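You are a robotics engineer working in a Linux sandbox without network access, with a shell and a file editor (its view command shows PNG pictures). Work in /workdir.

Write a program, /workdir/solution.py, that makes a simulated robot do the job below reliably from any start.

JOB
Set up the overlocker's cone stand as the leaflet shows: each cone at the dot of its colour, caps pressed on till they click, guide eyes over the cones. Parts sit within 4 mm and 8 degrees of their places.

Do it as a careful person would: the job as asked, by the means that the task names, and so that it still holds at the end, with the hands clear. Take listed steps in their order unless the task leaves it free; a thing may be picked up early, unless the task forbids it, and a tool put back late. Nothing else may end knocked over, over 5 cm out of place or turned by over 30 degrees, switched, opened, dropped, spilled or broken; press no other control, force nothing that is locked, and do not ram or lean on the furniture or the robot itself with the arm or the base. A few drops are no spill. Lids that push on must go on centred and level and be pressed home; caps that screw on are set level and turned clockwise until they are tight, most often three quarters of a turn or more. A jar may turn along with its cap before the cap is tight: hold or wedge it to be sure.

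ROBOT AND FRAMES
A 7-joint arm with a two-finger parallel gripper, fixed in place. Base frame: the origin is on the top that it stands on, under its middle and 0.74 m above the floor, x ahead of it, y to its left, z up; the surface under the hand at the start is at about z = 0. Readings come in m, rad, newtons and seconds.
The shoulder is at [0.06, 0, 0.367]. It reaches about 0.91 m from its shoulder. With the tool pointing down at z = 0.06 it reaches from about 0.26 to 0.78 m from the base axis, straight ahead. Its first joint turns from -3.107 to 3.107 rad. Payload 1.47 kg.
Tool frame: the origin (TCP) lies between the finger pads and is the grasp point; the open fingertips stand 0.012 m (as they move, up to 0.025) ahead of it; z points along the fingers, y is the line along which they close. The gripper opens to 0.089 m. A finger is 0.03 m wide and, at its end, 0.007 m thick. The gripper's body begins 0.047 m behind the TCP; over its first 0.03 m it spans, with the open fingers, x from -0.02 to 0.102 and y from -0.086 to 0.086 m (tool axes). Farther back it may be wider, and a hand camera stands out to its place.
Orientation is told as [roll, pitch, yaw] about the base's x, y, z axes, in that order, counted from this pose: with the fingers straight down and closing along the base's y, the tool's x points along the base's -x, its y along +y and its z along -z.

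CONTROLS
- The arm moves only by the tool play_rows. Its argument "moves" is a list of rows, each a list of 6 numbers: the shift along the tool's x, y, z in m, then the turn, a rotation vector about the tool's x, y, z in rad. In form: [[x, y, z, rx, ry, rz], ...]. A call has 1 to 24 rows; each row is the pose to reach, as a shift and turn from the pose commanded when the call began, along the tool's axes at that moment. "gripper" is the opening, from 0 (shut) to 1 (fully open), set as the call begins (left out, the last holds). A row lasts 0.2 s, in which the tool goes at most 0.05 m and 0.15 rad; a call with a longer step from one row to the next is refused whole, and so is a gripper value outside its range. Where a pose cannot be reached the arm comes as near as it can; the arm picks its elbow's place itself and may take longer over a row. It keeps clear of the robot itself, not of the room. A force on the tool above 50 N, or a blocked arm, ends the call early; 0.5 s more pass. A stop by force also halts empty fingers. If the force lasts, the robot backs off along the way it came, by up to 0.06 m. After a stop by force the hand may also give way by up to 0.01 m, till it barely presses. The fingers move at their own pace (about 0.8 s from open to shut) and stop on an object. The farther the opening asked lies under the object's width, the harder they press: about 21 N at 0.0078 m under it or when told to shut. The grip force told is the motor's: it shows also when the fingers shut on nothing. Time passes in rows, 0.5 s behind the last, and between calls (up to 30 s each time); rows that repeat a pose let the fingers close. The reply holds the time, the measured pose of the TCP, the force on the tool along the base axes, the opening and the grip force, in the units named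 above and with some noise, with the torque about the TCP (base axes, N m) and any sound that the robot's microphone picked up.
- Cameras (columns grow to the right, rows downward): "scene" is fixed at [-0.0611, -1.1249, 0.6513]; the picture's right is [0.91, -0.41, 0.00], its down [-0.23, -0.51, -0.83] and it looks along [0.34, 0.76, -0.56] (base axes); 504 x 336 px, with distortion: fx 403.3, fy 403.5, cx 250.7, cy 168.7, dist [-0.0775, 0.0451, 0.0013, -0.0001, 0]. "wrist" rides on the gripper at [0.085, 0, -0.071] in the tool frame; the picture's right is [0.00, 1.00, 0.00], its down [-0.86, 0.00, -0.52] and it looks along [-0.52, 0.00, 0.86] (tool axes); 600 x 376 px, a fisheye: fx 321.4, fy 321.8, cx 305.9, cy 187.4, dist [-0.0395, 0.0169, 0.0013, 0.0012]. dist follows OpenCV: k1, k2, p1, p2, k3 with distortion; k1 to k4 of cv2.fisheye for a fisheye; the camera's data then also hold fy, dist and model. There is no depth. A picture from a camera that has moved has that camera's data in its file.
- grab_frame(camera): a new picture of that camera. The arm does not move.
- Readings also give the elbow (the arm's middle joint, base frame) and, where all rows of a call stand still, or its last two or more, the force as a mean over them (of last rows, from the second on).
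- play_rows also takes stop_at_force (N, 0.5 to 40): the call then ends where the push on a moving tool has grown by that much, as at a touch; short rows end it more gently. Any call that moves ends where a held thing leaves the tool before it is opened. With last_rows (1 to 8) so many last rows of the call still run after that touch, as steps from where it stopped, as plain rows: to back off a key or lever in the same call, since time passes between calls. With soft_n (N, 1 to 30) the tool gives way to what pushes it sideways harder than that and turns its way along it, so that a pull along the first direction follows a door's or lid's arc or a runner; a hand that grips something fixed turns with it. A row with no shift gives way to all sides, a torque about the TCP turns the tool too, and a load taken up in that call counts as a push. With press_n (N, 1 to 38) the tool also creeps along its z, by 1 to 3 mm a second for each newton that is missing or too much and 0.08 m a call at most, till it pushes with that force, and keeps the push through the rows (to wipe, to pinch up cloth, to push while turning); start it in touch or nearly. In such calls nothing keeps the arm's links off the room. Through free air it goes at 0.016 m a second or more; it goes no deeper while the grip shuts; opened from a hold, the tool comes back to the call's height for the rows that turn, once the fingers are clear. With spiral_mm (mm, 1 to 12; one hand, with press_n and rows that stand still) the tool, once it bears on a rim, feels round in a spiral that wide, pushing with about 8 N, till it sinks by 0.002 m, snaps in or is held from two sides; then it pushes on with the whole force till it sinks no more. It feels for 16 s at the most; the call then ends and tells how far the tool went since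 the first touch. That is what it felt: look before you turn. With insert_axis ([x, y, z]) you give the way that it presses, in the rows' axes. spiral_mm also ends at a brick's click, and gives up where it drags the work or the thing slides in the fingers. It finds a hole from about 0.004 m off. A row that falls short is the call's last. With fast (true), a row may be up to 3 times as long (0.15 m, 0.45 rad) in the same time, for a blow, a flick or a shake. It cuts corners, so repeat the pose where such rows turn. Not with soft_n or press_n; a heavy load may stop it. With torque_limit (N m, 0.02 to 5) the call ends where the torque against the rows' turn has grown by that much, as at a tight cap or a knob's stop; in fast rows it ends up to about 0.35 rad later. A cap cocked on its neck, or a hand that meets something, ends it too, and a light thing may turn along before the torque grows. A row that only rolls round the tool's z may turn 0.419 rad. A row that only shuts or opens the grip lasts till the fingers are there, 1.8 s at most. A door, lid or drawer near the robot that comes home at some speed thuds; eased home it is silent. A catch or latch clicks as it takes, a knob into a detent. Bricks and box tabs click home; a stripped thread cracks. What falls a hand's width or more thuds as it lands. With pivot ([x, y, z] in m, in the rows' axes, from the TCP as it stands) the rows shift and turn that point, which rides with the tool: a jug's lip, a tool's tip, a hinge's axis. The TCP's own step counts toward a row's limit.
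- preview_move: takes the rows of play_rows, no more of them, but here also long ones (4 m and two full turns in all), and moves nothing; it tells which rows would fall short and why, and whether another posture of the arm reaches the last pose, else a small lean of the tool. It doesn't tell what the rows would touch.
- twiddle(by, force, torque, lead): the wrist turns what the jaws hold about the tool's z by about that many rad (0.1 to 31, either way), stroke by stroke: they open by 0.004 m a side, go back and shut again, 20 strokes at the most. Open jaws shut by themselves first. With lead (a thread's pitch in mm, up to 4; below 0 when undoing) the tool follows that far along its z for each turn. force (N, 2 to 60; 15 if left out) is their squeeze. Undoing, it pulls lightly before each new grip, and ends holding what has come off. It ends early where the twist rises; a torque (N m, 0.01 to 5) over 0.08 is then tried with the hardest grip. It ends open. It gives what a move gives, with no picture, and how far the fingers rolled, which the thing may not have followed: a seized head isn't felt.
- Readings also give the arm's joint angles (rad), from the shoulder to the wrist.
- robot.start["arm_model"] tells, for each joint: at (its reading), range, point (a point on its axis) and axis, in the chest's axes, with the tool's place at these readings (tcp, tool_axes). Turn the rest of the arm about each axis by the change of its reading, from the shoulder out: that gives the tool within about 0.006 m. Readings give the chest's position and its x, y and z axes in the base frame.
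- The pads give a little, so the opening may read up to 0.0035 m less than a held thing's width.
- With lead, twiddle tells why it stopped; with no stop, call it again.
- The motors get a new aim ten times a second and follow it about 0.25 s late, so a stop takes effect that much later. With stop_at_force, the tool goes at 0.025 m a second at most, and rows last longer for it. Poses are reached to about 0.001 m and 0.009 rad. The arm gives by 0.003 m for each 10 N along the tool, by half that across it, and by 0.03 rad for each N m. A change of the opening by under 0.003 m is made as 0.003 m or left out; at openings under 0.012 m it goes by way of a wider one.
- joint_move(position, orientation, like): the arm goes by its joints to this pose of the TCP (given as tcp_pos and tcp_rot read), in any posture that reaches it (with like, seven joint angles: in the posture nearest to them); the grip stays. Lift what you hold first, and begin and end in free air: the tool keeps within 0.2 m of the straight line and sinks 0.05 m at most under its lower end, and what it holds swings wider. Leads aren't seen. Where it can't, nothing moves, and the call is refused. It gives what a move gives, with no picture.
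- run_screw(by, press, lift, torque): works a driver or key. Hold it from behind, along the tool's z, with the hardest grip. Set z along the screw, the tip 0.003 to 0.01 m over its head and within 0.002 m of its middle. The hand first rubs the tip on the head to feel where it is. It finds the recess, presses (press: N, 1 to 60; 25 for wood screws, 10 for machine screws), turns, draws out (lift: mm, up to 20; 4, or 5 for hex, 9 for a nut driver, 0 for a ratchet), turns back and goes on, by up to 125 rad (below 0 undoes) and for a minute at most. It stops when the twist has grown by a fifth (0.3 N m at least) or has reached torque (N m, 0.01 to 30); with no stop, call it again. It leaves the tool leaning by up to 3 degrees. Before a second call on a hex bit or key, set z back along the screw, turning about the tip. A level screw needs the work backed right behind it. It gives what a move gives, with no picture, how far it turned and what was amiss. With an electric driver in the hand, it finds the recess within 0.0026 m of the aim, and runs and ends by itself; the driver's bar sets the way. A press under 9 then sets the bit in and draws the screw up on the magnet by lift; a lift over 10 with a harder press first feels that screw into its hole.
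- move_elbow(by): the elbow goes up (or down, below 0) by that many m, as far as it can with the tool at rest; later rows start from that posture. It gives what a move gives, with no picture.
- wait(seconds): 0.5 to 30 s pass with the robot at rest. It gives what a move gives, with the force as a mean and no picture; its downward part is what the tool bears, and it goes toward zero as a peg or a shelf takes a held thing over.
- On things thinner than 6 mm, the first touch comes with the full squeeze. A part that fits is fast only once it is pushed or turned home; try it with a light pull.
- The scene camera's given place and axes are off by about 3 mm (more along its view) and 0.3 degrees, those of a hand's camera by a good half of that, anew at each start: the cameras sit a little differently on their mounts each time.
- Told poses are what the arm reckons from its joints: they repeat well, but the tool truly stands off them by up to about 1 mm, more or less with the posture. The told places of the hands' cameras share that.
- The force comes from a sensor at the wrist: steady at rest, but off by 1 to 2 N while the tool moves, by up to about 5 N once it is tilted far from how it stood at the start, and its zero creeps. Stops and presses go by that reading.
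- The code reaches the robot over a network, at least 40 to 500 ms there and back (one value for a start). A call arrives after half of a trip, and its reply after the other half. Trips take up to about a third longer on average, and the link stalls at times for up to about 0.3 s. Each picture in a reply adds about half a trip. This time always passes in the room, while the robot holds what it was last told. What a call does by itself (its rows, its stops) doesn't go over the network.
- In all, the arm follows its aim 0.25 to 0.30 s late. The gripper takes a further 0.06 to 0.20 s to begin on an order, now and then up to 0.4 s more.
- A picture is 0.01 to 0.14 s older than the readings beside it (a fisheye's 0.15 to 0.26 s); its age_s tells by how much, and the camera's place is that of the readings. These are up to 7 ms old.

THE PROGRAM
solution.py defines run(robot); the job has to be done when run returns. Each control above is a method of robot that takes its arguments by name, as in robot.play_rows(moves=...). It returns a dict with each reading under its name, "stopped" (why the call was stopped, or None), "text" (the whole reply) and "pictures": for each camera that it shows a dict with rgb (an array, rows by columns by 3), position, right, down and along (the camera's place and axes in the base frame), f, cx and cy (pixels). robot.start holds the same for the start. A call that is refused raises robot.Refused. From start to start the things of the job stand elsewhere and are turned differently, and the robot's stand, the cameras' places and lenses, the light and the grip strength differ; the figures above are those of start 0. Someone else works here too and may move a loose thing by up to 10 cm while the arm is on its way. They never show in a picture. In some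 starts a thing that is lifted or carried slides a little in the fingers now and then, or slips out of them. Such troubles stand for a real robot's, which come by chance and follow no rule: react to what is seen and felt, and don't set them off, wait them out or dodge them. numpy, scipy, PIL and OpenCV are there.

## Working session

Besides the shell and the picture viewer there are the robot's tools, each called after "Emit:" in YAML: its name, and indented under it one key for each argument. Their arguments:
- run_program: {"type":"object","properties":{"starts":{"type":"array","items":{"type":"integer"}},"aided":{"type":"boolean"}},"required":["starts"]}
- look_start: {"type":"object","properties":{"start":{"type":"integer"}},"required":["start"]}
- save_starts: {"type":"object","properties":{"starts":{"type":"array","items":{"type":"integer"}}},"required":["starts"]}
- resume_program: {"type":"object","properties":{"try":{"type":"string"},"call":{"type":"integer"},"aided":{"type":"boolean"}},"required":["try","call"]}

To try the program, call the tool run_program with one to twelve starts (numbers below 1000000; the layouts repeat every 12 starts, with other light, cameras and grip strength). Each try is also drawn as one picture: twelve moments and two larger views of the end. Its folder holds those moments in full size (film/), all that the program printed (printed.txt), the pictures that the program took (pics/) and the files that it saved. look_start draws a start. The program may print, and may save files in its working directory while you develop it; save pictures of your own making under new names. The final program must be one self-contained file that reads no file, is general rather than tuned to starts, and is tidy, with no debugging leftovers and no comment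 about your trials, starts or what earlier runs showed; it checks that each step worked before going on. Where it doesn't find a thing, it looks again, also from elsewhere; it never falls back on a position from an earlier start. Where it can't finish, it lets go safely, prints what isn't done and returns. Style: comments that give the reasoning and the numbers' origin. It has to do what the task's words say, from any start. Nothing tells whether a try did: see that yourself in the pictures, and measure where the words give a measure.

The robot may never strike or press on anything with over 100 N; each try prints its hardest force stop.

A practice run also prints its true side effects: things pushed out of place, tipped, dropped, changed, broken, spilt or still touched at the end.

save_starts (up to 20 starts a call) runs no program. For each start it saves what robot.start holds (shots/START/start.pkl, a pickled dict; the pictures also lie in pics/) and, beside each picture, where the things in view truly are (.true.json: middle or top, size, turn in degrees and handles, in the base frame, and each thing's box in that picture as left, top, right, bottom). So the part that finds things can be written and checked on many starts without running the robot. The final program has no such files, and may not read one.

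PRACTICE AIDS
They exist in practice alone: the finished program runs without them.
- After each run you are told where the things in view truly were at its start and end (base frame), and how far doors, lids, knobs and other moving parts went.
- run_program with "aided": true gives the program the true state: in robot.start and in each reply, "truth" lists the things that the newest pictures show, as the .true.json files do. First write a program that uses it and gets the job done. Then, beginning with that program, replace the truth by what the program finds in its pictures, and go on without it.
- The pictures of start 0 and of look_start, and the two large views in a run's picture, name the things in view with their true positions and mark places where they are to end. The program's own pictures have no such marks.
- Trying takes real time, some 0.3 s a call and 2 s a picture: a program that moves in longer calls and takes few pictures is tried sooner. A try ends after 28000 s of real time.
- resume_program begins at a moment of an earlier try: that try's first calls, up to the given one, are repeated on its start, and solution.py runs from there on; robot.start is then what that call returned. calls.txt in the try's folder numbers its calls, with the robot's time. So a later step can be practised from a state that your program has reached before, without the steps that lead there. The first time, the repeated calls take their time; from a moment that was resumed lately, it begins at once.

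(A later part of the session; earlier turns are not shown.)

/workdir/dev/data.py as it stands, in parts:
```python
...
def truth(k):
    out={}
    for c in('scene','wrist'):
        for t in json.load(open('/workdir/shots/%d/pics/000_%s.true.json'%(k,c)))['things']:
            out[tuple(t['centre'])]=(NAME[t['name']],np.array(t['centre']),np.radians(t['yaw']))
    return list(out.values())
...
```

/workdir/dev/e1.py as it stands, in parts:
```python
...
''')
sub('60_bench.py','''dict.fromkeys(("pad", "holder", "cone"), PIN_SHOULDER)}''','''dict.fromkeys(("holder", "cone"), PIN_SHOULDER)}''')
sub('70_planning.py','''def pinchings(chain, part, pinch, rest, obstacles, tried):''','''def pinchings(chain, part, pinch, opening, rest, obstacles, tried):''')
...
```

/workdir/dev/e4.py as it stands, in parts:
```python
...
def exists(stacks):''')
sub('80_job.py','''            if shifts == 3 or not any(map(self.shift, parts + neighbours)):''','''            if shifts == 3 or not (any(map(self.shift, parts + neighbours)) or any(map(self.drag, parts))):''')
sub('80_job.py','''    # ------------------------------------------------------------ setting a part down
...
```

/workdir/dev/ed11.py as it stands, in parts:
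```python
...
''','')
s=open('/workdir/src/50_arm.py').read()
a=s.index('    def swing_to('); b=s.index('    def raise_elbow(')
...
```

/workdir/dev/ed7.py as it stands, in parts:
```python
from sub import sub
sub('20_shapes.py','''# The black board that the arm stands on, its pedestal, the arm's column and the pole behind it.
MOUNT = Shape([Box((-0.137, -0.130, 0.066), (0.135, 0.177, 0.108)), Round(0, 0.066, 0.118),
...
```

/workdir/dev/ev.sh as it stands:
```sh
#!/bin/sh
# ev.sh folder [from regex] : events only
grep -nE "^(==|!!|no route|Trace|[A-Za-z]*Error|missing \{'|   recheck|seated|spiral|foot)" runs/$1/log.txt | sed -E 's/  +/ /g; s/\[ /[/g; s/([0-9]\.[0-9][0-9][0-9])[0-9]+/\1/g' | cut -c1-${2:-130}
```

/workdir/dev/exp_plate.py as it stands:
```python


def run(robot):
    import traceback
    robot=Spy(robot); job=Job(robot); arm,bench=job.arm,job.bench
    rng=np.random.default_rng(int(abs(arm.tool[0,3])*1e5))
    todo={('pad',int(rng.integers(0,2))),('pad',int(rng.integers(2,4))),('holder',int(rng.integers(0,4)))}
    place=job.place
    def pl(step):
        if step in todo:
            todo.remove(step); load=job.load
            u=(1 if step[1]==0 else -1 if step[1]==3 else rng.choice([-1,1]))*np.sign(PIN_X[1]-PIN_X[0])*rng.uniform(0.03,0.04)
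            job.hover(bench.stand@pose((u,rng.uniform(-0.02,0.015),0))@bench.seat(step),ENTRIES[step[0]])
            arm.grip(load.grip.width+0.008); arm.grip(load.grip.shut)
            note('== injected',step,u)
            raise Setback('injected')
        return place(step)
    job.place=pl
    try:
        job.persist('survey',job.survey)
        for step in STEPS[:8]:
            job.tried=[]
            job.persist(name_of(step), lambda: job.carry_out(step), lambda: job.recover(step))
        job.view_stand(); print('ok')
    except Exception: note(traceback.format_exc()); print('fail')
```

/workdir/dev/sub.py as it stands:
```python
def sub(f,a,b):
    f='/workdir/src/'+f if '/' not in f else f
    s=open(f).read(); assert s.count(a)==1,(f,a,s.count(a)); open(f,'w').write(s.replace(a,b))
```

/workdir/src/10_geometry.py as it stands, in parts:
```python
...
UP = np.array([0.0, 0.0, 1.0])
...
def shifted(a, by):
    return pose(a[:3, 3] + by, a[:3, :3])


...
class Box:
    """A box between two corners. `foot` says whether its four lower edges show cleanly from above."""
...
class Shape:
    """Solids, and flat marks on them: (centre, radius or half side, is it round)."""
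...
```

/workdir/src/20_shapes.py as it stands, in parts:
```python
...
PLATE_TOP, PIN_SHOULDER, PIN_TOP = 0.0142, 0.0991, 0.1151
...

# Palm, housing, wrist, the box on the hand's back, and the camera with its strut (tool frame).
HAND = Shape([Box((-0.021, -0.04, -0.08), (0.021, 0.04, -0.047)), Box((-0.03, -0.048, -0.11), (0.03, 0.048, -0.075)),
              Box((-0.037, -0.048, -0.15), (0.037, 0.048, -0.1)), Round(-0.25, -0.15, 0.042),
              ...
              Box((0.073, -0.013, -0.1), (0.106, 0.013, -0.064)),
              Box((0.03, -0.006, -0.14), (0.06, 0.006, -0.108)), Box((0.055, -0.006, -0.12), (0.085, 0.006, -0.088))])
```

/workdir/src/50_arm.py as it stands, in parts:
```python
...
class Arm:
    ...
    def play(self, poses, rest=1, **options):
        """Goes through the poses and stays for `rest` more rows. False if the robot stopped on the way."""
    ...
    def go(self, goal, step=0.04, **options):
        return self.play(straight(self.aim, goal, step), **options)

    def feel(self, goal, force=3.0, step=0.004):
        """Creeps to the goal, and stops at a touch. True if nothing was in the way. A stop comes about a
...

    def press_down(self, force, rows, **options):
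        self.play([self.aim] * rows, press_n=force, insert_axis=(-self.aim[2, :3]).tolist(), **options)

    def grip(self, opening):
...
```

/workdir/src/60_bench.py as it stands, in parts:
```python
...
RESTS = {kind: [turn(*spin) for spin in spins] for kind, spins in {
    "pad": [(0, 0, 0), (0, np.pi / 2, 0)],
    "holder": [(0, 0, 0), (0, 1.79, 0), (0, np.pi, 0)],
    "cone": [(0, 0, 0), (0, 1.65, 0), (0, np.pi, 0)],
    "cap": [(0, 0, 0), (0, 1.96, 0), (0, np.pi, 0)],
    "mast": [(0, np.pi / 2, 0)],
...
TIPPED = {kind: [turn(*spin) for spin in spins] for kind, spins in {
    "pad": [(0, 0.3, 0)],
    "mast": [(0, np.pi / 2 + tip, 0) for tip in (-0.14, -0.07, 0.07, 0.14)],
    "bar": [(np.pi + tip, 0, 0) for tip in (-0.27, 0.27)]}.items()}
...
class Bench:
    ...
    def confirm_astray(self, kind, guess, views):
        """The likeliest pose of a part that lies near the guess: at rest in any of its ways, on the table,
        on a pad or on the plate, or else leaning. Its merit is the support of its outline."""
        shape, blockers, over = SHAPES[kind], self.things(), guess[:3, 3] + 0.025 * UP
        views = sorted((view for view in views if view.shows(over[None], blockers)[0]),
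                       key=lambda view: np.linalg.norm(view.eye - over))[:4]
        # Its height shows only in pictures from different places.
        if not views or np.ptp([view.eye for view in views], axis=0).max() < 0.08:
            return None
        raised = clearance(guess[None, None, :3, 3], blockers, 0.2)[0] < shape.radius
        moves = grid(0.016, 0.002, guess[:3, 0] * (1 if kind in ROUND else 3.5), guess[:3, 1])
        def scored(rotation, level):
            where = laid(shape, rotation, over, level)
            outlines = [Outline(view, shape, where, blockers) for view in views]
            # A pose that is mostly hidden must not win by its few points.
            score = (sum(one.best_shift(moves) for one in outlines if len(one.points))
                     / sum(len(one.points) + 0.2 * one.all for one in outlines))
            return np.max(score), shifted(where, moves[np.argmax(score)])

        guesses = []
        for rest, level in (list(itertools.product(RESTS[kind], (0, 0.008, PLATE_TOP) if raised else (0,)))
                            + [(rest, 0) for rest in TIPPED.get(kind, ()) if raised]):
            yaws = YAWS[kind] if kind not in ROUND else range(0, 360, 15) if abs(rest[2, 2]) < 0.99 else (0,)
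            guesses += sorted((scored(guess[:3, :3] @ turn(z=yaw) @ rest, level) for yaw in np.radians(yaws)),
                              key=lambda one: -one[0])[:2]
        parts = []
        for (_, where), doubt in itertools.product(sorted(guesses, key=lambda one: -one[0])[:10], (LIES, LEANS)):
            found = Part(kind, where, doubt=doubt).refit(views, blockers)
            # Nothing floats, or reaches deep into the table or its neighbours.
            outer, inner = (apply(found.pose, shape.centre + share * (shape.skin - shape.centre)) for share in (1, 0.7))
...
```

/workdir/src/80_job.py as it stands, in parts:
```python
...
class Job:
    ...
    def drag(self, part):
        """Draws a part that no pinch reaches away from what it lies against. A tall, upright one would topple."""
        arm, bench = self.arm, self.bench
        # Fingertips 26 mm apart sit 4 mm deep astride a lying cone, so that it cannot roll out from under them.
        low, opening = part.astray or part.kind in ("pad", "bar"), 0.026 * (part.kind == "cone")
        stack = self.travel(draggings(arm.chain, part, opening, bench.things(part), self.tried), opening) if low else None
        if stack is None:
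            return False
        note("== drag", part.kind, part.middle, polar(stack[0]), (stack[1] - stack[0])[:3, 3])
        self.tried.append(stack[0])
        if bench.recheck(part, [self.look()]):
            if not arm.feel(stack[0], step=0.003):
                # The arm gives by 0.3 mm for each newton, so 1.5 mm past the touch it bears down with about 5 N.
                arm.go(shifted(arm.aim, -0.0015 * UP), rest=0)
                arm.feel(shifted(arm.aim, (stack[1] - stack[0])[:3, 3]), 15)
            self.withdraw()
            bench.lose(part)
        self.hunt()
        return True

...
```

```bash
cd /workdir/dev && python3 - <<'E'
from sub import sub
sub('20_shapes.py','''# Palm, housing, wrist, the box on the hand's back, and the camera with its strut (tool frame).
HAND = Shape([Box((-0.021, -0.04, -0.08), (0.021, 0.04, -0.047)),''','''# Palm, housing, wrist, the box on the hand's back, and the camera with its strut (tool frame). The points of
# its skin lie so close that no pin passes between them unnoticed.
HAND = Shape([Box((-0.021, -0.046, -0.08), (0.029, 0.046, -0.047)),''')
sub('20_shapes.py','''Box((0.055, -0.006, -0.12), (0.085, 0.006, -0.088))])''','''Box((0.055, -0.006, -0.12), (0.085, 0.006, -0.088))],
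             spacing=0.006)''')
sub('50_arm.py','''    def press_down(self, force, rows, **options):
        self.play([self.aim] * rows, press_n=force, insert_axis=(-self.aim[2, :3]).tolist(), **options)
''','''    def press_down(self, force, rows, stroke=(0, 0, 0), **options):
        """Bears straight down with that force for so many rows, and meanwhile makes the stroke, if any."""
        poses = [shifted(self.aim, share * np.asarray(stroke)) for share in np.arange(1, rows + 1) / rows]
        self.play(poses, press_n=force, insert_axis=(-self.aim[2, :3]).tolist(), **options)
''')
sub('80_job.py','''                # The arm gives by 0.3 mm for each newton, so 1.5 mm past the touch it bears down with about 5 N.
                arm.go(shifted(arm.aim, -0.0015 * UP), rest=0)
                arm.feel(shifted(arm.aim, (stack[1] - stack[0])[:3, 3]), 15)
''','''                # Under 5 N a part slides with 3 or 4 N. From 8 N on, a jammed one would take the stand along.
                arm.press_down(5, 3)
                arm.press_down(5, 12, (stack[1] - stack[0])[:3, 3], stop_at_force=7)
''')
E
grep -n "HAND\b" ../src/*.py | cut -c1-140; cd /workdir; dev/bx.sh exp_plate.py ""
```

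```text
../src/20_shapes.py:77:HAND = Shape([Box((-0.021, -0.046, -0.08), (0.029, 0.046, -0.047)), Box((-0.03, -0.048, -0.11), (0.03, 0.048, -0.075)
../src/70_planning.py:37:    return np.vstack([HAND.skin, fingers(opening).skin])
../src/70_planning.py:134:                and HAND.distance(points[points[:, 2] < -0.035]).min(initial=1) > 0.005):
  2002  14270 111510 solution.py
```

Emit:
run_program:
  starts: [70,71,74,81]
  aided: true

```text
start 70: the program ran to its end; ended at 975 s after 476 calls; force stops 0; side effects: none; picture: runs/032_start70/film.png
truly, at the start (base frame, m): felt pad middle [0.554, 0.369, 0.004], turned -136.0 degrees; cone holder middle [0.489, 0.44, 0.019], turned -161.0 degrees; thread cone middle [0.384, -0.039, 0.038], turned -114.0 degrees; felt pad middle [0.297, 0.051, 0.004], turned -133.0 degrees; cone holder middle [0.247, 0.118, 0.019], turned -112.0 degrees; thread cone middle [0.311, -0.093, 0.038], turned -159.0 degrees; felt pad middle [0.648, 0.382, 0.004], turned -118.0 degrees; cone holder middle [0.606, 0.436, 0.019], turned -163.0 degrees; thread cone middle [0.672, 0.27, 0.038], turned -123.0 degrees; felt pad middle [0.243, -0.046, 0.004], turned -140.0 degrees; cone holder middle [0.16, -0.001, 0.019], turned -137.0 degrees; thread cone middle [0.73, 0.335, 0.038], turned -139.0 degrees; mast middle [0.232, -0.145, 0.106], turned -132.0 degrees; thread guide bar middle [0.347, 0.259, 0.009], turned -117.0 degrees; cone cap middle [0.51, 0.547, 0.01], turned -107.0 degrees; cone cap middle [0.619, 0.567, 0.01], turned -114.0 degrees
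truly, at the end (base frame, m): felt pad middle [0.536, 0.254, 0.018], turned -60.0 degrees; cone holder middle [0.536, 0.254, 0.041], turned 164.0 degrees; thread cone middle [0.384, -0.039, 0.038], turned -114.0 degrees; felt pad middle [0.484, 0.204, 0.018], turned -158.0 degrees; cone holder middle [0.485, 0.204, 0.041], turned -114.0 degrees; thread cone middle [0.311, -0.093, 0.038], turned -159.0 degrees; felt pad middle [0.382, 0.102, 0.018], turned -112.0 degrees; cone holder middle [0.382, 0.102, 0.041], turned 167.0 degrees; thread cone middle [0.672, 0.27, 0.038], turned -123.0 degrees; felt pad middle [0.433, 0.153, 0.018], turned 146.0 degrees; cone holder middle [0.433, 0.153, 0.041], turned -168.0 degrees; thread cone middle [0.73, 0.335, 0.038], turned -139.0 degrees; mast middle [0.232, -0.145, 0.106], turned -132.0 degrees; thread guide bar middle [0.303, 0.298, 0.009], turned -117.0 degrees; cone cap middle [0.51, 0.547, 0.01], turned -107.0 degrees; cone cap middle [0.619, 0.567, 0.01], turned -114.0 degrees
pad on pin 2: injected
pad on pin 3: injected
holder on pin 1: injected
ok

start 71: the program ran to its end; ended at 1702 s after 918 calls; force stops 0; side effects: none; picture: runs/032_start71/film.png
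truly, at the start (base frame, m): felt pad middle [0.355, -0.129, 0.004], turned -63.0 degrees; cone holder middle [0.21, -0.123, 0.019], turned -80.0 degrees; thread cone middle [0.439, -0.451, 0.038], turned -57.0 degrees; felt pad middle [0.194, -0.553, 0.004], turned -104.0 degrees; cone holder middle [0.121, -0.57, 0.019], turned -118.0 degrees; thread cone middle [0.426, -0.583, 0.038], turned -95.0 degrees; felt pad middle [0.353, -0.011, 0.004], turned -99.0 degrees; cone holder middle [0.134, -0.169, 0.019], turned -83.0 degrees; thread cone middle [0.474, -0.131, 0.038], turned -56.0 degrees; felt pad middle [0.284, -0.619, 0.004], turned -59.0 degrees; cone holder middle [0.161, -0.64, 0.019], turned -87.0 degrees; thread cone middle [0.477, -0.041, 0.038], turned -112.0 degrees; mast middle [0.215, -0.736, 0.106], turned -88.0 degrees; thread guide bar middle [0.151, -0.344, 0.009], turned -64.0 degrees; cone cap middle [0.217, -0.032, 0.01], turned -125.0 degrees; cone cap middle [0.16, 0.001, 0.01], turned -114.0 degrees
truly, at the end (base frame, m): felt pad middle [0.299, -0.242, 0.018], turned 161.0 degrees; cone holder middle [0.299, -0.242, 0.041], turned -125.0 degrees; felt pad middle [0.3, -0.315, 0.018], turned -71.0 degrees; cone holder middle [0.3, -0.387, 0.041], turned -89.0 degrees; thread cone middle [0.426, -0.583, 0.038], turned -95.0 degrees; felt pad middle [0.301, -0.459, 0.018], turned 35.0 degrees; cone holder middle [0.3, -0.315, 0.041], turned -98.0 degrees; thread cone middle [0.474, -0.131, 0.038], turned -56.0 degrees; felt pad middle [0.3, -0.386, 0.018], turned -43.0 degrees; cone holder middle [0.292, -0.422, 0.041], turned -83.0 degrees; mast middle [0.215, -0.736, 0.106], turned -88.0 degrees; thread guide bar middle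 [0.151, -0.344, 0.009], turned -64.0 degrees; cone cap middle [0.217, -0.032, 0.01], turned -125.0 degrees; cone cap middle [0.16, 0.001, 0.01], turned -114.0 degrees; cone cap middle [0.198, 0.057, 0.01], turned -125.0 degrees; cone cap middle [0.28, 0.022, 0.01], turned -60.0 degrees
pad on pin 1: injected
pad on pin 1: the fingers did not shut on the part
pad on pin 4: injected
holder on pin 4: injected
holder on pin 4: no holder is to be seen where the hand can take it
holder on pin 4: a part is not where it was
holder on pin 4: no holder is to be seen where the hand can take it
holder on pin 4: no holder is to be seen where the hand can take it
holder on pin 4: no holder is to be seen where the hand can take it
holder on pin 4: no holder is to be seen where the hand can take it
fail

start 74: the program ran to its end; ended at 777 s after 415 calls; force stops 0; side effects: none; picture: runs/032_start74/film.png
truly, at the start (base frame, m): felt pad middle [0.385, 0.02, 0.004], turned -45.0 degrees; cone holder middle [0.284, -0.051, 0.019], turned -25.0 degrees; thread cone middle [0.749, -0.214, 0.038], turned -37.0 degrees; felt pad middle [0.542, -0.269, 0.004], turned -82.0 degrees; cone holder middle [0.651, -0.323, 0.019], turned -51.0 degrees; thread cone middle [0.807, -0.293, 0.038], turned -22.0 degrees; felt pad middle [0.327, 0.117, 0.004], turned -70.0 degrees; cone holder middle [0.215, -0.027, 0.019], turned -63.0 degrees; thread cone middle [0.441, 0.082, 0.038], turned -51.0 degrees; felt pad middle [0.704, -0.286, 0.004], turned -57.0 degrees; cone holder middle [0.629, -0.391, 0.019], turned -80.0 degrees; thread cone middle [0.417, 0.213, 0.038], turned -57.0 degrees; mast middle [0.692, -0.502, 0.106], turned -55.0 degrees; thread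 guide bar middle [0.381, -0.181, 0.009], turned -19.0 degrees; cone cap middle [0.188, 0.079, 0.01], turned -37.0 degrees; cone cap middle [0.21, 0.2, 0.01], turned -34.0 degrees
truly, at the end (base frame, m): felt pad middle [0.453, -0.03, 0.018], turned -18.0 degrees; cone holder middle [0.504, -0.082, 0.041], turned -28.0 degrees; thread cone middle [0.749, -0.214, 0.038], turned -37.0 degrees; felt pad middle [0.504, -0.081, 0.018], turned 40.0 degrees; cone holder middle [0.555, -0.132, 0.041], turned -45.0 degrees; thread cone middle [0.807, -0.293, 0.038], turned -22.0 degrees; felt pad middle [0.606, -0.183, 0.018], turned -102.0 degrees; cone holder middle [0.453, -0.031, 0.041], turned -21.0 degrees; thread cone middle [0.441, 0.082, 0.038], turned -51.0 degrees; felt pad middle [0.555, -0.132, 0.018], turned -40.0 degrees; cone holder middle [0.606, -0.183, 0.041], turned -61.0 degrees; thread cone middle [0.417, 0.213, 0.038], turned -57.0 degrees; mast middle [0.692, -0.502, 0.106], turned -55.0 degrees; thread guide bar middle [0.381, -0.181, 0.009], turned -19.0 degrees; cone cap middle [0.188, 0.079, 0.01], turned -37.0 degrees; cone cap middle [0.21, 0.2, 0.01], turned -34.0 degrees
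pad on pin 2: the fingers did not shut on the part
pad on pin 2: injected
pad on pin 4: injected
holder on pin 1: the part could not be brought to its place
ok

start 81: the program ran to its end; ended at 819 s after 473 calls; force stops 0; side effects: none; picture: runs/032_start81/film.png
truly, at the start (base frame, m): felt pad middle [0.658, -0.138, 0.004], turned 173.0 degrees; cone holder middle [0.573, -0.004, 0.019], turned -174.0 degrees; thread cone middle [0.243, -0.386, 0.038], turned -174.0 degrees; felt pad middle [0.231, -0.186, 0.004], turned -152.0 degrees; cone holder middle [0.222, -0.088, 0.019], turned -172.0 degrees; thread cone middle [0.166, -0.276, 0.038], turned 178.0 degrees; felt pad middle [0.756, -0.162, 0.004], turned -165.0 degrees; cone holder middle [0.643, -0.066, 0.019], turned -149.0 degrees; thread cone middle [0.679, -0.274, 0.038], turned 176.0 degrees; felt pad middle [0.14, -0.185, 0.004], turned 161.0 degrees; cone holder middle [0.151, -0.072, 0.019], turned 172.0 degrees; thread cone middle [0.788, -0.259, 0.038], turned 176.0 degrees; mast middle [-0.005, -0.21, 0.106], turned -173.0 degrees; thread guide bar middle [0.393, -0.041, 0.009], turned -168.0 degrees; cone cap middle [0.733, -0.061, 0.01], turned -141.0 degrees; cone cap middle [0.825, -0.03, 0.01], turned 166.0 degrees
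truly, at the end (base frame, m): felt pad middle [0.559, -0.199, 0.018], turned 172.0 degrees; cone holder middle [0.486, -0.2, 0.041], turned 156.0 degrees; thread cone middle [0.243, -0.386, 0.038], turned -174.0 degrees; felt pad middle [0.486, -0.199, 0.018], turned -124.0 degrees; cone holder middle [0.414, -0.199, 0.041], turned -160.0 degrees; thread cone middle [0.166, -0.276, 0.038], turned 178.0 degrees; felt pad middle [0.342, -0.2, 0.018], turned -171.0 degrees; cone holder middle [0.558, -0.2, 0.041], turned 38.0 degrees; thread cone middle [0.679, -0.274, 0.038], turned 176.0 degrees; felt pad middle [0.414, -0.2, 0.018], turned -180.0 degrees; cone holder middle [0.342, -0.2, 0.041], turned 97.0 degrees; thread cone middle [0.788, -0.259, 0.038], turned 176.0 degrees; mast middle [-0.005, -0.21, 0.106], turned -173.0 degrees; thread guide bar middle [0.393, -0.041, 0.009], turned -168.0 degrees; cone cap middle [0.733, -0.061, 0.01], turned -141.0 degrees; cone cap middle [0.825, -0.03, 0.01], turned 166.0 degrees
pad on pin 2: injected
pad on pin 4: injected
pad on pin 4: the hand did not get down to the part
holder on pin 1: injected
ok
```

```bash
cd /workdir && dev/ev.sh 032_start71 150 | sed -n '/injected (.holder/,$p' | head -24; grep -n "astray holder" runs/032_start71/log.txt | sed -n 1,12p | cut -c1-150; echo; grep -n "^== \(fetch\|drag\|set down\) bar" runs/032_start70/log.txt; grep -n -B12 "could not be brought" runs/032_start74/log.txt | sed -E 's/ q \[[^]]*\]//' | cut -c1-200;  grep -n -B6 "did not get down" runs/032_start81/log.txt | sed -E 's/ q \[[^]]*\]//' | cut -c1-200; grep -h -A7 "^== drag" runs/032_*/log.txt | grep -v "grab_frame" | sed -E 's/ q \[[^]]*\]//' | cut -c1-220 | head -30
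```

```text
786:== injected ('holder', 3) -0.036
787:!! setback holder on pin 4 injected
815:seated ('holder', 3) support 0.09 seen 0.72 [-0.578 -1.200 0.251] 0.002
824:missing {'holder': 1}
847:missing {'holder': 1}
866:missing {'holder': 1}
888:no route True [-0.599 0.346 0.332 0.594 -0.213 0. ]
889:no route True [-0.556 0.337 0.334 0.301 -0.193 0. ]
890:no route True [-0.505 0.334 0.334 0. -0.186 0. ]
921:missing {'holder': 1}
941:no route True [-1.223 0.749 0.325 -1.776 -0.328 0. ]
964:seated ('holder', 3) support 0.09 seen 0.72 [-0.578 -1.200 0.251] 0.002
965:!! setback holder on pin 4 no holder is to be seen where the hand can take it
986:seated ('holder', 3) support 0.12 seen 0.44 [-0.755 -0.487 0.122] 0.001
995:missing {'holder': 1}
1016:missing {'holder': 1}
1033:missing {'holder': 1}
1055:no route True [-0.599 0.346 0.332 0.594 -0.213 0. ]
1056:no route True [-0.556 0.337 0.334 0.301 -0.193 0. ]
1057:no route True [-0.505 0.334 0.334 0. -0.186 0. ]
1088:missing {'holder': 1}
1108:no route True [-1.223 0.749 0.325 -1.776 -0.328 -0. ]
1135:== fetch holder [0.292 -0.423 0.014] [-1.069 0.482 0.065 -0.239 0. -0. ] astray
1137: recheck astray 0.379 0.783 0.538 [0.123 0.284 0.000] 5.320e-05
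844:   astray holder [ 0.289  -0.4171] [ 0.293  -0.4229  0.0411] lean 1 2 merit 0.66 free
846:   astray holder [ 0.232  -0.4261] [ 0.2347 -0.4251  0.0269] lean 180 2 merit 0.43 
863:   astray holder [ 0.289  -0.4171] [ 0.2929 -0.423   0.0408] lean 0 4 merit 0.60 free
865:   astray holder [ 0.232  -0.4261] [ 0.2312 -0.4405  0.0331] lean 180 4 merit 0.36 
916:   astray holder [ 0.2882 -0.4169] [ 0.2929 -0.423   0.0409] lean 0 4 merit 0.59 free
918:   astray holder [ 0.2312 -0.4259] [ 0.2425 -0.4356  0.0193] lean 103 4 merit 0.38 
920:   astray holder [0.0272 0.3271] [0.0224 0.3325 0.0113] lean 103 2 merit 0.40 
959:   astray holder [ 0.2882 -0.4169] [ 0.2927 -0.423   0.04  ] lean 0 4 merit 0.58 free
961:   astray holder [ 0.2312 -0.4259] [ 0.2423 -0.4186  0.0152] lean 176 4 merit 0.42 free
963:   astray holder [0.0272 0.3271] [0.0224 0.3325 0.0113] lean 103 2 merit 0.40 
1015:   astray holder [ 0.289  -0.4171] [ 0.2928 -0.423   0.0407] lean 1 2 merit 0.64 free
1032:   astray holder [ 0.289  -0.4171] [ 0.2928 -0.423   0.0406] lean 1 4 merit 0.64 free

561-  279 play_rows 9 {'gripper': 0.331} 526.4 [0.3189, -0.062, 0.1484] [0.002, -0.355, 2.88] F [-0.5, 0.0, 0.0] w 0.0292 0.0  
562-  280 play_rows 3 {'gripper': 0.331} 527.8 [0.3191, -0.0621, 0.1483] [0.002, -0.355, 2.878] F [-0.39, -0.13, -0.07] w 0.0292 0.1  
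563-elbow room 0.045
564-== fetch holder [ 0.2831 -0.0525  0.    ] [-0.2315  0.2319  0.0544 -0.0303  0.35   -0.    ] 
565-  281 grab_frame {'camera': 'wrist'} 
566-   confirm holder [ 0.2823 -0.0521] moved 0.8 1 support 0.87 like 0.70
567-   confirm holder [ 0.2136 -0.0281] moved 1.1 1 support 0.85 like 0.56
568-   confirm cap [0.2722 0.0478] moved 0.9 1 support 0.72 like 0.66
569-  282 play_rows 2  529.2 [0.3017, -0.0568, 0.1008] [0.002, -0.356, 2.88] F [-0.4, -0.3, 0.0] w 0.0292 0.1  
570-  283 play_rows 13 {'stop_at_force': 4} 532.5 [0.2849, -0.0526, 0.054] [0.002, -0.355, 2.878] F [0.0, -0.4, -0.1] w 0.0292 0.0  
571-  284 play_rows 2 {'gripper': 0.072} 534.0 [0.2848, -0.0526, 0.0541] [0.002, -0.355, 2.878] F [-0.06, -0.34, -0.02] w 0.0153 23.7  
572-  285 play_rows 6  536.0 [0.305, -0.058, 0.1147] [0.002, -0.355, 2.878] F [-0.1, -0.3, -0.5] w 0.0153 24.1  
573:!! setback holder on pin 1 the part could not be brought to its place
404-== fetch pad [ 0.3737 -0.1978  0.0188] [-0.5702  0.3616  0.0408  0.278   0.1497  0.0072] astray
405-  193 grab_frame {'camera': 'wrist'} 
406-   recheck astray 0.7070707070707071 0.7122302158273381 0.8253275109170306 [-0.3218 -0.1962  0.9062] 0.05777148458950608
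407-  194 play_rows 2  316.2 [0.3756, -0.1996, 0.091] [-0.012, -0.206, 2.855] F [-0.3, 0.2, 0.3] w 0.0636 0.0  
408-  195 play_rows 13 {'stop_at_force': 4} 319.4 [0.3665, -0.196, 0.0488] [-0.012, -0.203, 2.855] F [-0.8, 0.5, 0.6] w 0.0636 0.0 stopped in row 13: the force on the tool changed by as much as was as
409-  196 play_rows 7  321.4 [0.3662, -0.196, 0.1531] [-0.012, -0.204, 2.855] F [-0.2, 0.1, 0.1] w 0.0636 0.1  
410:!! setback pad on pin 4 the hand did not get down to the part
== drag pad [ 0.3017 -0.282   0.0178] [-0.8513  0.3749  0.048  -2.2903 -0.65    0.    ] [ 0.0483 -0.0129  0.    ]
   recheck astray 0.88 1.0 0.8464566929133859 [-0.1656  0.443  -0.0005] 0.00030701883176681265
  80 play_rows 18 {'stop_at_force': 3.0} 168.7 [0.3356, -0.2821, 0.0852] [0.002, 0.653, 0.0] F [-1.1, -1.0, -2.2] w 0.0 17.1  
  81 play_rows 16 {'stop_at_force': 3.0} 172.7 [0.3087, -0.2825, 0.0504] [0.002, 0.653, 0.0] F [-1.4, -0.8, -1.6] w 0.0 14.9 stopped in row 16: the force on the tool changed by as much as was asked; the commanded pose no
  82 play_rows 4 {'press_n': 5} 174.1 [0.3098, -0.2825, 0.049] [0.002, 0.651, -0.001] F [-1.73, 0.17, 3.54] w 0.0 14.6  
  83 play_rows 13 {'press_n': 5, 'stop_at_force': 7} 176.3 [0.3333, -0.2889, 0.0496] [0.002, 0.654, -0.002] F [-0.5, 0.0, 0.2] w 0.0 14.9 stopped in row 8: the force on the tool changed by as much as was asked; the comma
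  84 play_rows 5  178.0 [0.3696, -0.2891, 0.1013] [0.0, 0.654, -0.002] F [-1.2, -0.8, -2.4] w 0.0 17.3  
--
== drag pad [ 0.3142 -0.4302  0.0199] [-1.0372  0.4997  0.0486  2.608  -0.      0.    ] [ 0.0483 -0.0129  0.    ]
   recheck astray 0.8867924528301887 0.7851851851851852 0.8928571428571429 [-0.2577 -0.191   0.9577] 0.0277524405427699
  262 play_rows 18 {'stop_at_force': 3.0} 493.5 [0.3146, -0.4298, 0.0957] [-0.002, -0.001, -1.567] F [-0.7, -0.3, 0.3] w 0.0 17.1  
  263 play_rows 16 {'stop_at_force': 3.0} 497.4 [0.3142, -0.4303, 0.0531] [-0.002, 0.0, -1.567] F [-0.8, -0.3, 0.4] w 0.0 17.0 stopped in row 16: the force on the tool changed by as much as was asked; the commanded pose 
  264 play_rows 4 {'press_n': 5} 498.9 [0.3145, -0.4308, 0.0513] [0.0, 0.0, -1.567] F [-0.89, -0.12, 3.25] w 0.0 16.5  
  265 play_rows 13 {'press_n': 5, 'stop_at_force': 7} 500.8 [0.3345, -0.4337, 0.0464] [-0.002, -0.005, -1.569] F [-0.4, 0.0, 0.3] w 0.0 16.9 stopped in row 7: the force on the tool changed by as much as was asked; the co
  266 play_rows 5  502.5 [0.3344, -0.4333, 0.1108] [-0.002, -0.005, -1.573] F [-1.0, -0.3, 0.2] w 0.0 17.0  
--
== drag pad [ 0.5134 -0.1198  0.0178] [-0.2583  0.469   0.0439 -0.2653 -0.      0.    ] [-0.0129 -0.0483  0.    ]
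   recheck astray 0.8018867924528302 0.7851851851851852 0.8185483870967742 [-0.1805  0.1639 -0.0002] 0.00033435705741207783
  127 play_rows 18 {'stop_at_force': 3.0} 246.5 [0.513, -0.1193, 0.0911] [0.002, 0.0, 2.619] F [-0.2, 0.3, -0.1] w 0.0 22.6  
  128 play_rows 16 {'stop_at_force': 3.0} 250.7 [0.5135, -0.119, 0.0461] [0.002, 0.0, 2.619] F [0.0, 0.3, 1.3] w 0.0 21.9 stopped in row 16: the force on the tool changed by as much as was asked; the commanded pose now l
  129 play_rows 4 {'press_n': 5} 252.2 [0.5134, -0.1193, 0.0455] [0.002, 0.0, 2.619] F [-1.17, 0.57, 3.95] w 0.0 22.2  
  130 play_rows 13 {'press_n': 5, 'stop_at_force': 7} 253.9 [0.51, -0.133, 0.046] [0.002, 0.0, 2.619] F [-0.3, 0.2, 2.3] w 0.0 21.7 stopped in row 6: the force on the tool changed by as much as was asked; the commanded p
  131 play_rows 5  255.7 [0.5104, -0.1329, 0.1093] [0.002, 0.002, 2.619] F [-0.3, 0.1, -0.4] w 0.0 23.1  
```

```bash
cd /workdir/dev && python3 - <<'E'
from sub import sub
sub('60_bench.py','''        on a pad or on the plate, or else leaning. Its merit is the support of its outline."""''','''        on the plate or on a pad on either, or else leaning. Its merit is the support of its outline."""''')
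sub('60_bench.py','''        guesses = []
        for rest, level in (list(itertools.product(RESTS[kind], (0, 0.008, PLATE_TOP) if raised else (0,)))
                            + [(rest, 0) for rest in TIPPED.get(kind, ()) if raised]):''','''        guesses, levels = [], (0, 0.008, PLATE_TOP, PLATE_TOP + 0.008) if raised else (0,)
        for rest, level in [*itertools.product(RESTS[kind], levels), *((rest, 0) for rest in TIPPED.get(kind, ()) if raised)]:''')
sub('80_job.py','''                # Under 5 N a part slides with 3 or 4 N. From 8 N on, a jammed one would take the stand along.
                arm.press_down(5, 3)
                arm.press_down(5, 12,''','''                # A free part slides with about as much as it is pressed. From 8 N on, a jammed one takes the stand along.
                arm.press_down(4, 3)
                arm.press_down(4, 12,''')
E
cd /workdir; dev/bx.sh exp_plate.py ""; grep -c . runs/032_start71/calls.txt; grep -n "injected" runs/032_start71/log.txt; grep -n "bar" runs/032_start70/log.txt | cut -c1-140 | tail -8
```

```text
  2001  14276 111534 solution.py
918
108:== injected ('pad', 0) 0.038694033844381755
109:!! setback pad on pin 1 injected
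481:== injected ('pad', 3) -0.030625433803732234
482:!! setback pad on pin 4 injected
786:== injected ('holder', 3) -0.036522844664324344
787:!! setback holder on pin 4 injected
479:   confirm bar [0.3205 0.2889] moved 0.3 2 support 0.93 like 0.74
491:   confirm bar [0.3206 0.2883] moved 0.7 1 support 0.96 like 0.72
601:   confirm bar [0.3208 0.2889] moved 0.6 2 support 0.96 like 0.70
622:   confirm bar [0.3208 0.2888] moved 0.1 1 support 0.95 like 0.69
645:   confirm bar [0.3208 0.2892] moved 0.4 2 support 0.94 like 0.70
700:   confirm bar [0.3203 0.2882] moved 1.1 2 support 0.98 like 0.72
751:   confirm bar [0.3208 0.2889] moved 0.9 3 support 0.92 like 0.81
817:   confirm bar [0.3208 0.2893] moved 0.4 3 support 0.90 like 0.74
```

Emit:
run_program:
  starts: [71,73,76,79]
  aided: true

```text
start 71: the program ran to its end; ended at 913 s after 535 calls; force stops 0; side effects: none; picture: runs/033_start71/film.png
truly, at the start (base frame, m): felt pad middle [0.355, -0.129, 0.004], turned -63.0 degrees; cone holder middle [0.21, -0.123, 0.019], turned -80.0 degrees; thread cone middle [0.439, -0.451, 0.038], turned -57.0 degrees; felt pad middle [0.194, -0.553, 0.004], turned -104.0 degrees; cone holder middle [0.121, -0.57, 0.019], turned -118.0 degrees; thread cone middle [0.426, -0.583, 0.038], turned -95.0 degrees; felt pad middle [0.353, -0.011, 0.004], turned -99.0 degrees; cone holder middle [0.134, -0.169, 0.019], turned -83.0 degrees; thread cone middle [0.474, -0.131, 0.038], turned -56.0 degrees; felt pad middle [0.284, -0.619, 0.004], turned -59.0 degrees; cone holder middle [0.161, -0.64, 0.019], turned -87.0 degrees; thread cone middle [0.477, -0.041, 0.038], turned -112.0 degrees; mast middle [0.215, -0.736, 0.106], turned -88.0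 degrees; thread guide bar middle [0.151, -0.344, 0.009], turned -64.0 degrees; cone cap middle [0.217, -0.032, 0.01], turned -125.0 degrees; cone cap middle [0.16, 0.001, 0.01], turned -114.0 degrees
truly, at the end (base frame, m): felt pad middle [0.299, -0.242, 0.018], turned 100.0 degrees; cone holder middle [0.299, -0.242, 0.041], turned -125.0 degrees; thread cone middle [0.439, -0.451, 0.038], turned -57.0 degrees; felt pad middle [0.299, -0.314, 0.018], turned -108.0 degrees; cone holder middle [0.298, -0.386, 0.041], turned -88.0 degrees; thread cone middle [0.426, -0.583, 0.038], turned -95.0 degrees; felt pad middle [0.299, -0.458, 0.018], turned -15.0 degrees; cone holder middle [0.299, -0.314, 0.041], turned -52.0 degrees; thread cone middle [0.474, -0.131, 0.038], turned -56.0 degrees; felt pad middle [0.299, -0.386, 0.018], turned -53.0 degrees; cone holder middle [0.299, -0.459, 0.041], turned -51.0 degrees; thread cone middle [0.477, -0.041, 0.038], turned -112.0 degrees; mast middle [0.215, -0.736, 0.106], turned -88.0 degrees; thread guide bar middle [0.151, -0.344, 0.009], turned -64.0 degrees; cone cap middle [0.217, -0.032, 0.01], turned -125.0 degrees; cone cap middle [0.16, 0.001, 0.01], turned -114.0 degrees
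pad on pin 1: the part did not come up with the hand
pad on pin 1: injected
pad on pin 4: the fingers did not shut on the part
pad on pin 4: injected
pad on pin 4: a part is not where it was
holder on pin 4: injected
holder on pin 4: the part did not come up with the hand
ok

start 73: the program ran to its end; ended at 948 s after 540 calls; force stops 0; side effects: none; picture: runs/033_start73/film.png
truly, at the start (base frame, m): felt pad middle [0.545, 0.243, 0.004], turned -151.0 degrees; cone holder middle [0.517, 0.313, 0.019], turned -115.0 degrees; thread cone middle [0.398, -0.208, 0.038], turned -151.0 degrees; felt pad middle [0.31, -0.089, 0.004], turned -133.0 degrees; cone holder middle [0.255, -0.038, 0.019], turned -168.0 degrees; thread cone middle [0.303, -0.255, 0.038], turned -145.0 degrees; felt pad middle [0.681, 0.27, 0.004], turned -160.0 degrees; cone holder middle [0.631, 0.326, 0.019], turned -164.0 degrees; thread cone middle [0.667, 0.146, 0.038], turned -120.0 degrees; felt pad middle [0.341, -0.162, 0.004], turned -134.0 degrees; cone holder middle [0.206, -0.105, 0.019], turned -166.0 degrees; thread cone middle [0.736, 0.194, 0.038], turned -150.0 degrees; mast middle [0.181, -0.222, 0.106], turned -140.0 degrees; thread guide bar middle [0.337, 0.133, 0.009], turned -143.0 degrees; cone cap middle [0.603, 0.451, 0.01], turned -136.0 degrees; cone cap middle [0.676, 0.381, 0.01], turned -126.0 degrees
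truly, at the end (base frame, m): felt pad middle [0.536, 0.113, 0.018], turned 69.0 degrees; cone holder middle [0.535, 0.113, 0.041], turned -80.0 degrees; thread cone middle [0.398, -0.208, 0.038], turned -151.0 degrees; felt pad middle [0.485, 0.062, 0.018], turned -128.0 degrees; cone holder middle [0.485, 0.062, 0.041], turned -122.0 degrees; thread cone middle [0.303, -0.255, 0.038], turned -145.0 degrees; felt pad middle [0.382, -0.04, 0.018], turned -160.0 degrees; cone holder middle [0.383, -0.04, 0.041], turned 166.0 degrees; thread cone middle [0.667, 0.146, 0.038], turned -120.0 degrees; felt pad middle [0.433, 0.011, 0.018], turned -90.0 degrees; cone holder middle [0.434, 0.011, 0.041], turned -112.0 degrees; thread cone middle [0.736, 0.194, 0.038], turned -150.0 degrees; mast middle [0.181, -0.222, 0.106], turned -140.0 degrees; thread guide bar middle [0.337, 0.133, 0.009], turned -143.0 degrees; cone cap middle [0.603, 0.451, 0.01], turned -136.0 degrees; cone cap middle [0.676, 0.381, 0.01], turned -126.0 degrees
pad on pin 1: injected
pad on pin 3: injected
holder on pin 1: the part did not come up with the hand
holder on pin 1: injected
ok

start 76: the program ran to its end; ended at 985 s after 517 calls; force stops 0; side effects: none; picture: runs/033_start76/film.png
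truly, at the start (base frame, m): felt pad middle [0.282, -0.131, 0.004], turned -91.0 degrees; cone holder middle [0.182, -0.158, 0.019], turned -54.0 degrees; thread cone middle [0.412, -0.531, 0.038], turned -93.0 degrees; felt pad middle [0.323, -0.554, 0.004], turned -102.0 degrees; cone holder middle [0.157, -0.525, 0.019], turned -72.0 degrees; thread cone middle [0.494, -0.628, 0.038], turned -80.0 degrees; felt pad middle [0.274, -0.039, 0.004], turned -119.0 degrees; cone holder middle [0.163, -0.035, 0.019], turned -98.0 degrees; thread cone middle [0.398, -0.153, 0.038], turned -87.0 degrees; felt pad middle [0.275, -0.692, 0.004], turned -68.0 degrees; cone holder middle [0.162, -0.59, 0.019], turned -73.0 degrees; thread cone middle [0.43, -0.05, 0.038], turned -68.0 degrees; mast middle [0.112, -0.742, 0.106], turned -94.0 degrees; thread guide bar middle [0.184, -0.356, 0.009], turned -95.0 degrees; cone cap middle [0.183, 0.077, 0.01], turned -81.0 degrees; cone cap middle [0.362, -0.07, 0.01], turned -106.0 degrees
truly, at the end (base frame, m): felt pad middle [0.299, -0.242, 0.018], turned -86.0 degrees; cone holder middle [0.299, -0.243, 0.041], turned -68.0 degrees; thread cone middle [0.412, -0.531, 0.038], turned -93.0 degrees; felt pad middle [0.299, -0.314, 0.018], turned -8.0 degrees; cone holder middle [0.3, -0.314, 0.041], turned -57.0 degrees; thread cone middle [0.494, -0.628, 0.038], turned -80.0 degrees; felt pad middle [0.299, -0.458, 0.018], turned -143.0 degrees; cone holder middle [0.3, -0.459, 0.041], turned -143.0 degrees; thread cone middle [0.398, -0.153, 0.038], turned -87.0 degrees; felt pad middle [0.299, -0.386, 0.018], turned -172.0 degrees; cone holder middle [0.3, -0.386, 0.041], turned -44.0 degrees; thread cone middle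 [0.43, -0.05, 0.038], turned -68.0 degrees; mast middle [0.112, -0.742, 0.106], turned -94.0 degrees; thread guide bar middle [0.184, -0.356, 0.009], turned -95.0 degrees; cone cap middle [0.183, 0.077, 0.01], turned -81.0 degrees; cone cap middle [0.362, -0.07, 0.01], turned -106.0 degrees
pad on pin 2: injected
pad on pin 3: injected
pad on pin 3: the fingers did not shut on the part
holder on pin 3: injected
ok

start 79: the program ran to its end; ended at 1003 s after 493 calls; force stops 0; side effects: none; picture: runs/033_start79/film.png
truly, at the start (base frame, m): felt pad middle [0.321, -0.033, 0.004], turned -26.0 degrees; cone holder middle [0.249, -0.064, 0.019], turned -75.0 degrees; thread cone middle [0.73, -0.192, 0.038], turned -63.0 degrees; felt pad middle [0.656, -0.26, 0.004], turned -50.0 degrees; cone holder middle [0.544, -0.331, 0.019], turned -16.0 degrees; thread cone middle [0.819, -0.287, 0.038], turned -68.0 degrees; felt pad middle [0.328, 0.082, 0.004], turned -25.0 degrees; cone holder middle [0.25, 0.047, 0.019], turned -66.0 degrees; thread cone middle [0.423, 0.11, 0.038], turned -51.0 degrees; felt pad middle [0.767, -0.362, 0.004], turned -18.0 degrees; cone holder middle [0.628, -0.349, 0.019], turned -73.0 degrees; thread cone middle [0.408, 0.202, 0.038], turned -45.0 degrees; mast middle [0.728, -0.454, 0.106], turned -81.0 degrees; thread guide bar middle [0.442, -0.192, 0.009], turned -50.0 degrees; cone cap middle [0.208, -0.008, 0.01], turned -47.0 degrees; cone cap middle [0.356, 0.162, 0.01], turned -55.0 degrees
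truly, at the end (base frame, m): felt pad middle [0.453, -0.03, 0.018], turned -63.0 degrees; cone holder middle [0.453, -0.031, 0.041], turned -89.0 degrees; thread cone middle [0.73, -0.192, 0.038], turned -63.0 degrees; felt pad middle [0.505, -0.081, 0.018], turned -54.0 degrees; cone holder middle [0.504, -0.082, 0.041], turned -1.0 degrees; thread cone middle [0.819, -0.287, 0.038], turned -68.0 degrees; felt pad middle [0.555, -0.132, 0.018], turned -107.0 degrees; cone holder middle [0.606, -0.183, 0.041], turned -126.0 degrees; thread cone middle [0.423, 0.11, 0.038], turned -51.0 degrees; felt pad middle [0.606, -0.183, 0.018], turned 120.0 degrees; cone holder middle [0.555, -0.133, 0.041], turned -58.0 degrees; thread cone middle [0.408, 0.202, 0.038], turned -45.0 degrees; mast middle [0.728, -0.454, 0.106], turned -81.0 degrees; thread guide bar middle [0.442, -0.192, 0.009], turned -50.0 degrees; cone cap middle [0.208, -0.008, 0.01], turned -47.0 degrees; cone cap middle [0.356, 0.162, 0.01], turned -55.0 degrees
pad on pin 1: a part is not where it was
pad on pin 1: the fingers did not shut on the part
pad on pin 1: injected
pad on pin 3: a part is not where it was
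pad on pin 4: injected
holder on pin 1: the part could not be brought to its place
ok
```

```bash
cd /workdir && for f in runs/030_*/log.txt runs/033_*/log.txt; do grep -n -B9 "did not shut" $f | grep -E "== fetch|confirm|'gripper'|stop_at" | sed -E 's/ q \[[^]]*\]//; s/^[0-9]+-//' | cut -c1-150 | sed "1s|^|$f\n|"; done | head -70
```

```text
runs/030_start77/log.txt
   confirm pad [0.2469 0.0326] moved 2.3 1 support 0.87 like 0.43
   confirm pad [ 0.2285 -0.052 ] moved 2.9 1 support 0.93 like 0.33
   confirm holder [0.2204 0.1647] moved 2.9 1 support 0.90 like 0.46
  62 play_rows 13 {'stop_at_force': 4} 135.6 [0.2473, 0.0332, 0.0282] [-0.002, -0.496, -2.878] F [0.2, 0.1, 0.1] w 0.0634 0.1  
  63 play_rows 2 {'gripper': 0.404} 137.3 [0.2477, 0.0333, 0.0286] [0.0, -0.496, -2.878] F [0.43, 0.05, 0.97] w 0.0364 0.4  
  64 play_rows 2 {'gripper': 0.713} 139.1 [0.2474, 0.0332, 0.0281] [0.0, -0.496, -2.878] F [0.29, 0.13, 0.5] w 0.0634 0.1  
runs/030_start82/log.txt
== fetch pad [ 0.6479  0.3825 -0.    ] [ 0.5768  0.7014  0.0245 -0.5768  0.     -0.    ] 
   confirm pad [0.647  0.3825] moved 0.9 1 support 0.76 like 0.76
   confirm cone [0.67   0.2696] moved 0.9 1 support 0.92 like 1.00
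  98 play_rows 13 {'stop_at_force': 4} 161.5 [0.6473, 0.3817, 0.0232] [0.006, 0.0, 3.14] F [-0.3, 0.2, -0.2] w 0.0635 0.1  
  99 play_rows 2 {'gripper': 0.404} 162.9 [0.6479, 0.3819, 0.0247] [0.004, 0.002, 3.14] F [-0.02, 0.37, 0.64] w 0.0357 0.4  
  100 play_rows 2 {'gripper': 0.713} 164.3 [0.6477, 0.3815, 0.024] [0.004, 0.002, 3.14] F [-0.09, 0.17, 0.39] w 0.0635 0.0  
runs/030_start87/log.txt
   confirm pad [ 0.2636 -0.0344] moved 0.7 1 support 0.85 like 0.51
   confirm holder [ 0.1556 -0.0578] moved 1.1 1 support 0.85 like 0.28
   confirm cap [0.2346 0.0666] moved 0.5 1 support 0.83 like 0.44
   confirm cap [ 0.1485 -0.0001] moved 1.5 1 support 0.86 like 0.39
  97 play_rows 13 {'stop_at_force': 4} 187.0 [0.2642, -0.034, 0.0295] [-0.005, -0.506, 2.878] F [0.0, -0.3, -0.1] w 0.064 0.1  
  98 play_rows 2 {'gripper': 0.404} 188.8 [0.2639, -0.0339, 0.0294] [-0.005, -0.505, 2.878] F [0.22, -0.23, -0.13] w 0.0359 0.1  
  99 play_rows 2 {'gripper': 0.713} 190.4 [0.2639, -0.0339, 0.0294] [-0.005, -0.505, 2.878] F [0.23, -0.21, -0.14] w 0.064 0.1  
runs/030_start90/log.txt
== fetch cone [ 0.7337 -0.2022 -0.    ] [-0.2916  0.7034  0.0595  0.0298  0.     -0.    ] 
   confirm cone [ 0.7339 -0.2021] moved 0.2 1 support 0.91 like 0.73
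  186 play_rows 13 {'stop_at_force': 4} 327.3 [0.7344, -0.2022, 0.0598] [-0.003, 0.002, 2.88] F [0.5, -0.6, 0.2] w 0.057 0.0  
  187 play_rows 2 {'gripper': 0.382} 328.9 [0.7343, -0.2022, 0.0595] [-0.003, 0.002, 2.88] F [0.47, -0.6, 0.19] w 0.0336 0.1  
  188 play_rows 2 {'gripper': 0.641} 330.2 [0.7343, -0.2023, 0.0595] [-0.003, 0.002, 2.88] F [0.47, -0.62, 0.15] w 0.057 0.0  
runs/033_start71/log.txt
   confirm pad [ 0.3523 -0.0117] moved 1.2 1 support 0.80 like 0.78
   confirm cap [0.2799 0.0216] moved 1.1 1 support 0.86 like 0.13
   confirm cap [ 0.2166 -0.032 ] moved 1.0 1 support 0.85 like 0.02
  198 play_rows 13 {'stop_at_force': 4} 334.0 [0.3498, -0.0124, 0.027] [-0.003, -0.206, -2.883] F [-0.9, -0.5, -0.5] w 0.0633 0.0  
  199 play_rows 2 {'gripper': 0.404} 335.5 [0.3499, -0.0125, 0.0272] [-0.002, -0.206, -2.883] F [-0.98, -0.67, -0.44] w 0.0363 0.0  
  200 play_rows 2 {'gripper': 0.713} 336.9 [0.3499, -0.0125, 0.0271] [-0.002, -0.206, -2.883] F [-0.99, -0.64, -0.49] w 0.0633 0.1  
runs/033_start76/log.txt
== fetch pad [ 0.3005 -0.6202 -0.    ] [-1.2009  0.6652  0.0245 -0.1081  0.      0.    ] 
   confirm pad [ 0.3006 -0.6199] moved 0.3 1 support 0.77 like 0.80
  288 play_rows 13 {'stop_at_force': 4} 613.7 [0.3007, -0.6201, 0.0243] [-0.002, 0.002, 1.834] F [-0.1, -0.4, 0.5] w 0.0628 0.0  
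  289 play_rows 2 {'gripper': 0.404} 615.1 [0.3006, -0.6199, 0.0242] [-0.002, 0.002, 1.834] F [0.06, -0.36, 0.6] w 0.036 0.1  
  290 play_rows 2 {'gripper': 0.713} 616.5 [0.3006, -0.6199, 0.0241] [-0.002, 0.002, 1.834] F [0.08, -0.38, 0.52] w 0.0628 0.1  
runs/033_start79/log.txt
== fetch pad [ 0.3227 -0.0335 -0.    ] [-0.1204  0.2626  0.027  -0.665   0.2     0.    ] 
   confirm pad [ 0.3216 -0.0331] moved 1.2 1 support 0.71 like 0.87
  69 play_rows 13 {'stop_at_force': 4} 144.3 [0.32, -0.031, 0.0267] [0.0, -0.201, 2.356] F [0.2, -0.1, -0.4] w 0.0627 0.1  
  70 play_rows 2 {'gripper': 0.404} 146.0 [0.3202, -0.0313, 0.0276] [-0.002, -0.199, 2.356] F [0.21, -0.41, 1.26] w 0.0361 0.6  
  71 play_rows 2 {'gripper': 0.713} 147.8 [0.3196, -0.031, 0.0273] [-0.002, -0.197, 2.356] F [0.4, -0.22, 0.44] w 0.0627 0.1  
```

```bash
cd /workdir && python3 - <<'E'
import json,re,glob,numpy as np
for r,n,name,p in [('030_start77',63,'felt pad',(0.247,0.033)),('030_start82',99,'felt pad',(0.647,0.382)),('030_start87',98,'felt pad',(0.264,-0.034)),('030_start90',187,'thread cone',(0.734,-0.202)),('033_start71',199,'felt pad',(0.352,-0.012)),('033_start76',289,'felt pad',(0.3006,-0.62)),('033_start79',70,'felt pad',(0.3216,-0.033))]:
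    T=[json.loads(l) for l in open(f'runs/{r}/truth.jsonl')]
    def near(ds):
        c=[t['centre'] for d in ds for t in d['truth'] if t['name']==name]
        c=min(c,key=lambda c:np.hypot(c[0]-p[0],c[1]-p[1])); return c,round(float(np.hypot(c[0]-p[0],c[1]-p[1])),3)
    print(r,'before',near([d for d in T if d['n']<n][-1:]),'after',near([d for d in T if d['n']>n][:4]))
E
```

```text
030_start77 before ([0.25, 0.035, 0.004], 0.004) after ([0.232, -0.048, 0.004], 0.082)
030_start82 before ([0.648, 0.382, 0.004], 0.001) after ([0.608, 0.317, 0.004], 0.076)
030_start87 before ([0.266, -0.034, 0.004], 0.002) after ([0.323, -0.086, 0.004], 0.079)
030_start90 before ([0.734, -0.203, 0.038], 0.001) after ([0.727, -0.133, 0.038], 0.069)
033_start71 before ([0.353, -0.011, 0.004], 0.001) after ([0.42, 0.001, 0.004], 0.069)
033_start76 before ([0.3, -0.621, 0.004], 0.001) after ([0.243, -0.671, 0.004], 0.077)
033_start79 before ([0.321, -0.033, 0.004], 0.001) after ([0.381, 0.042, 0.004], 0.096)
```

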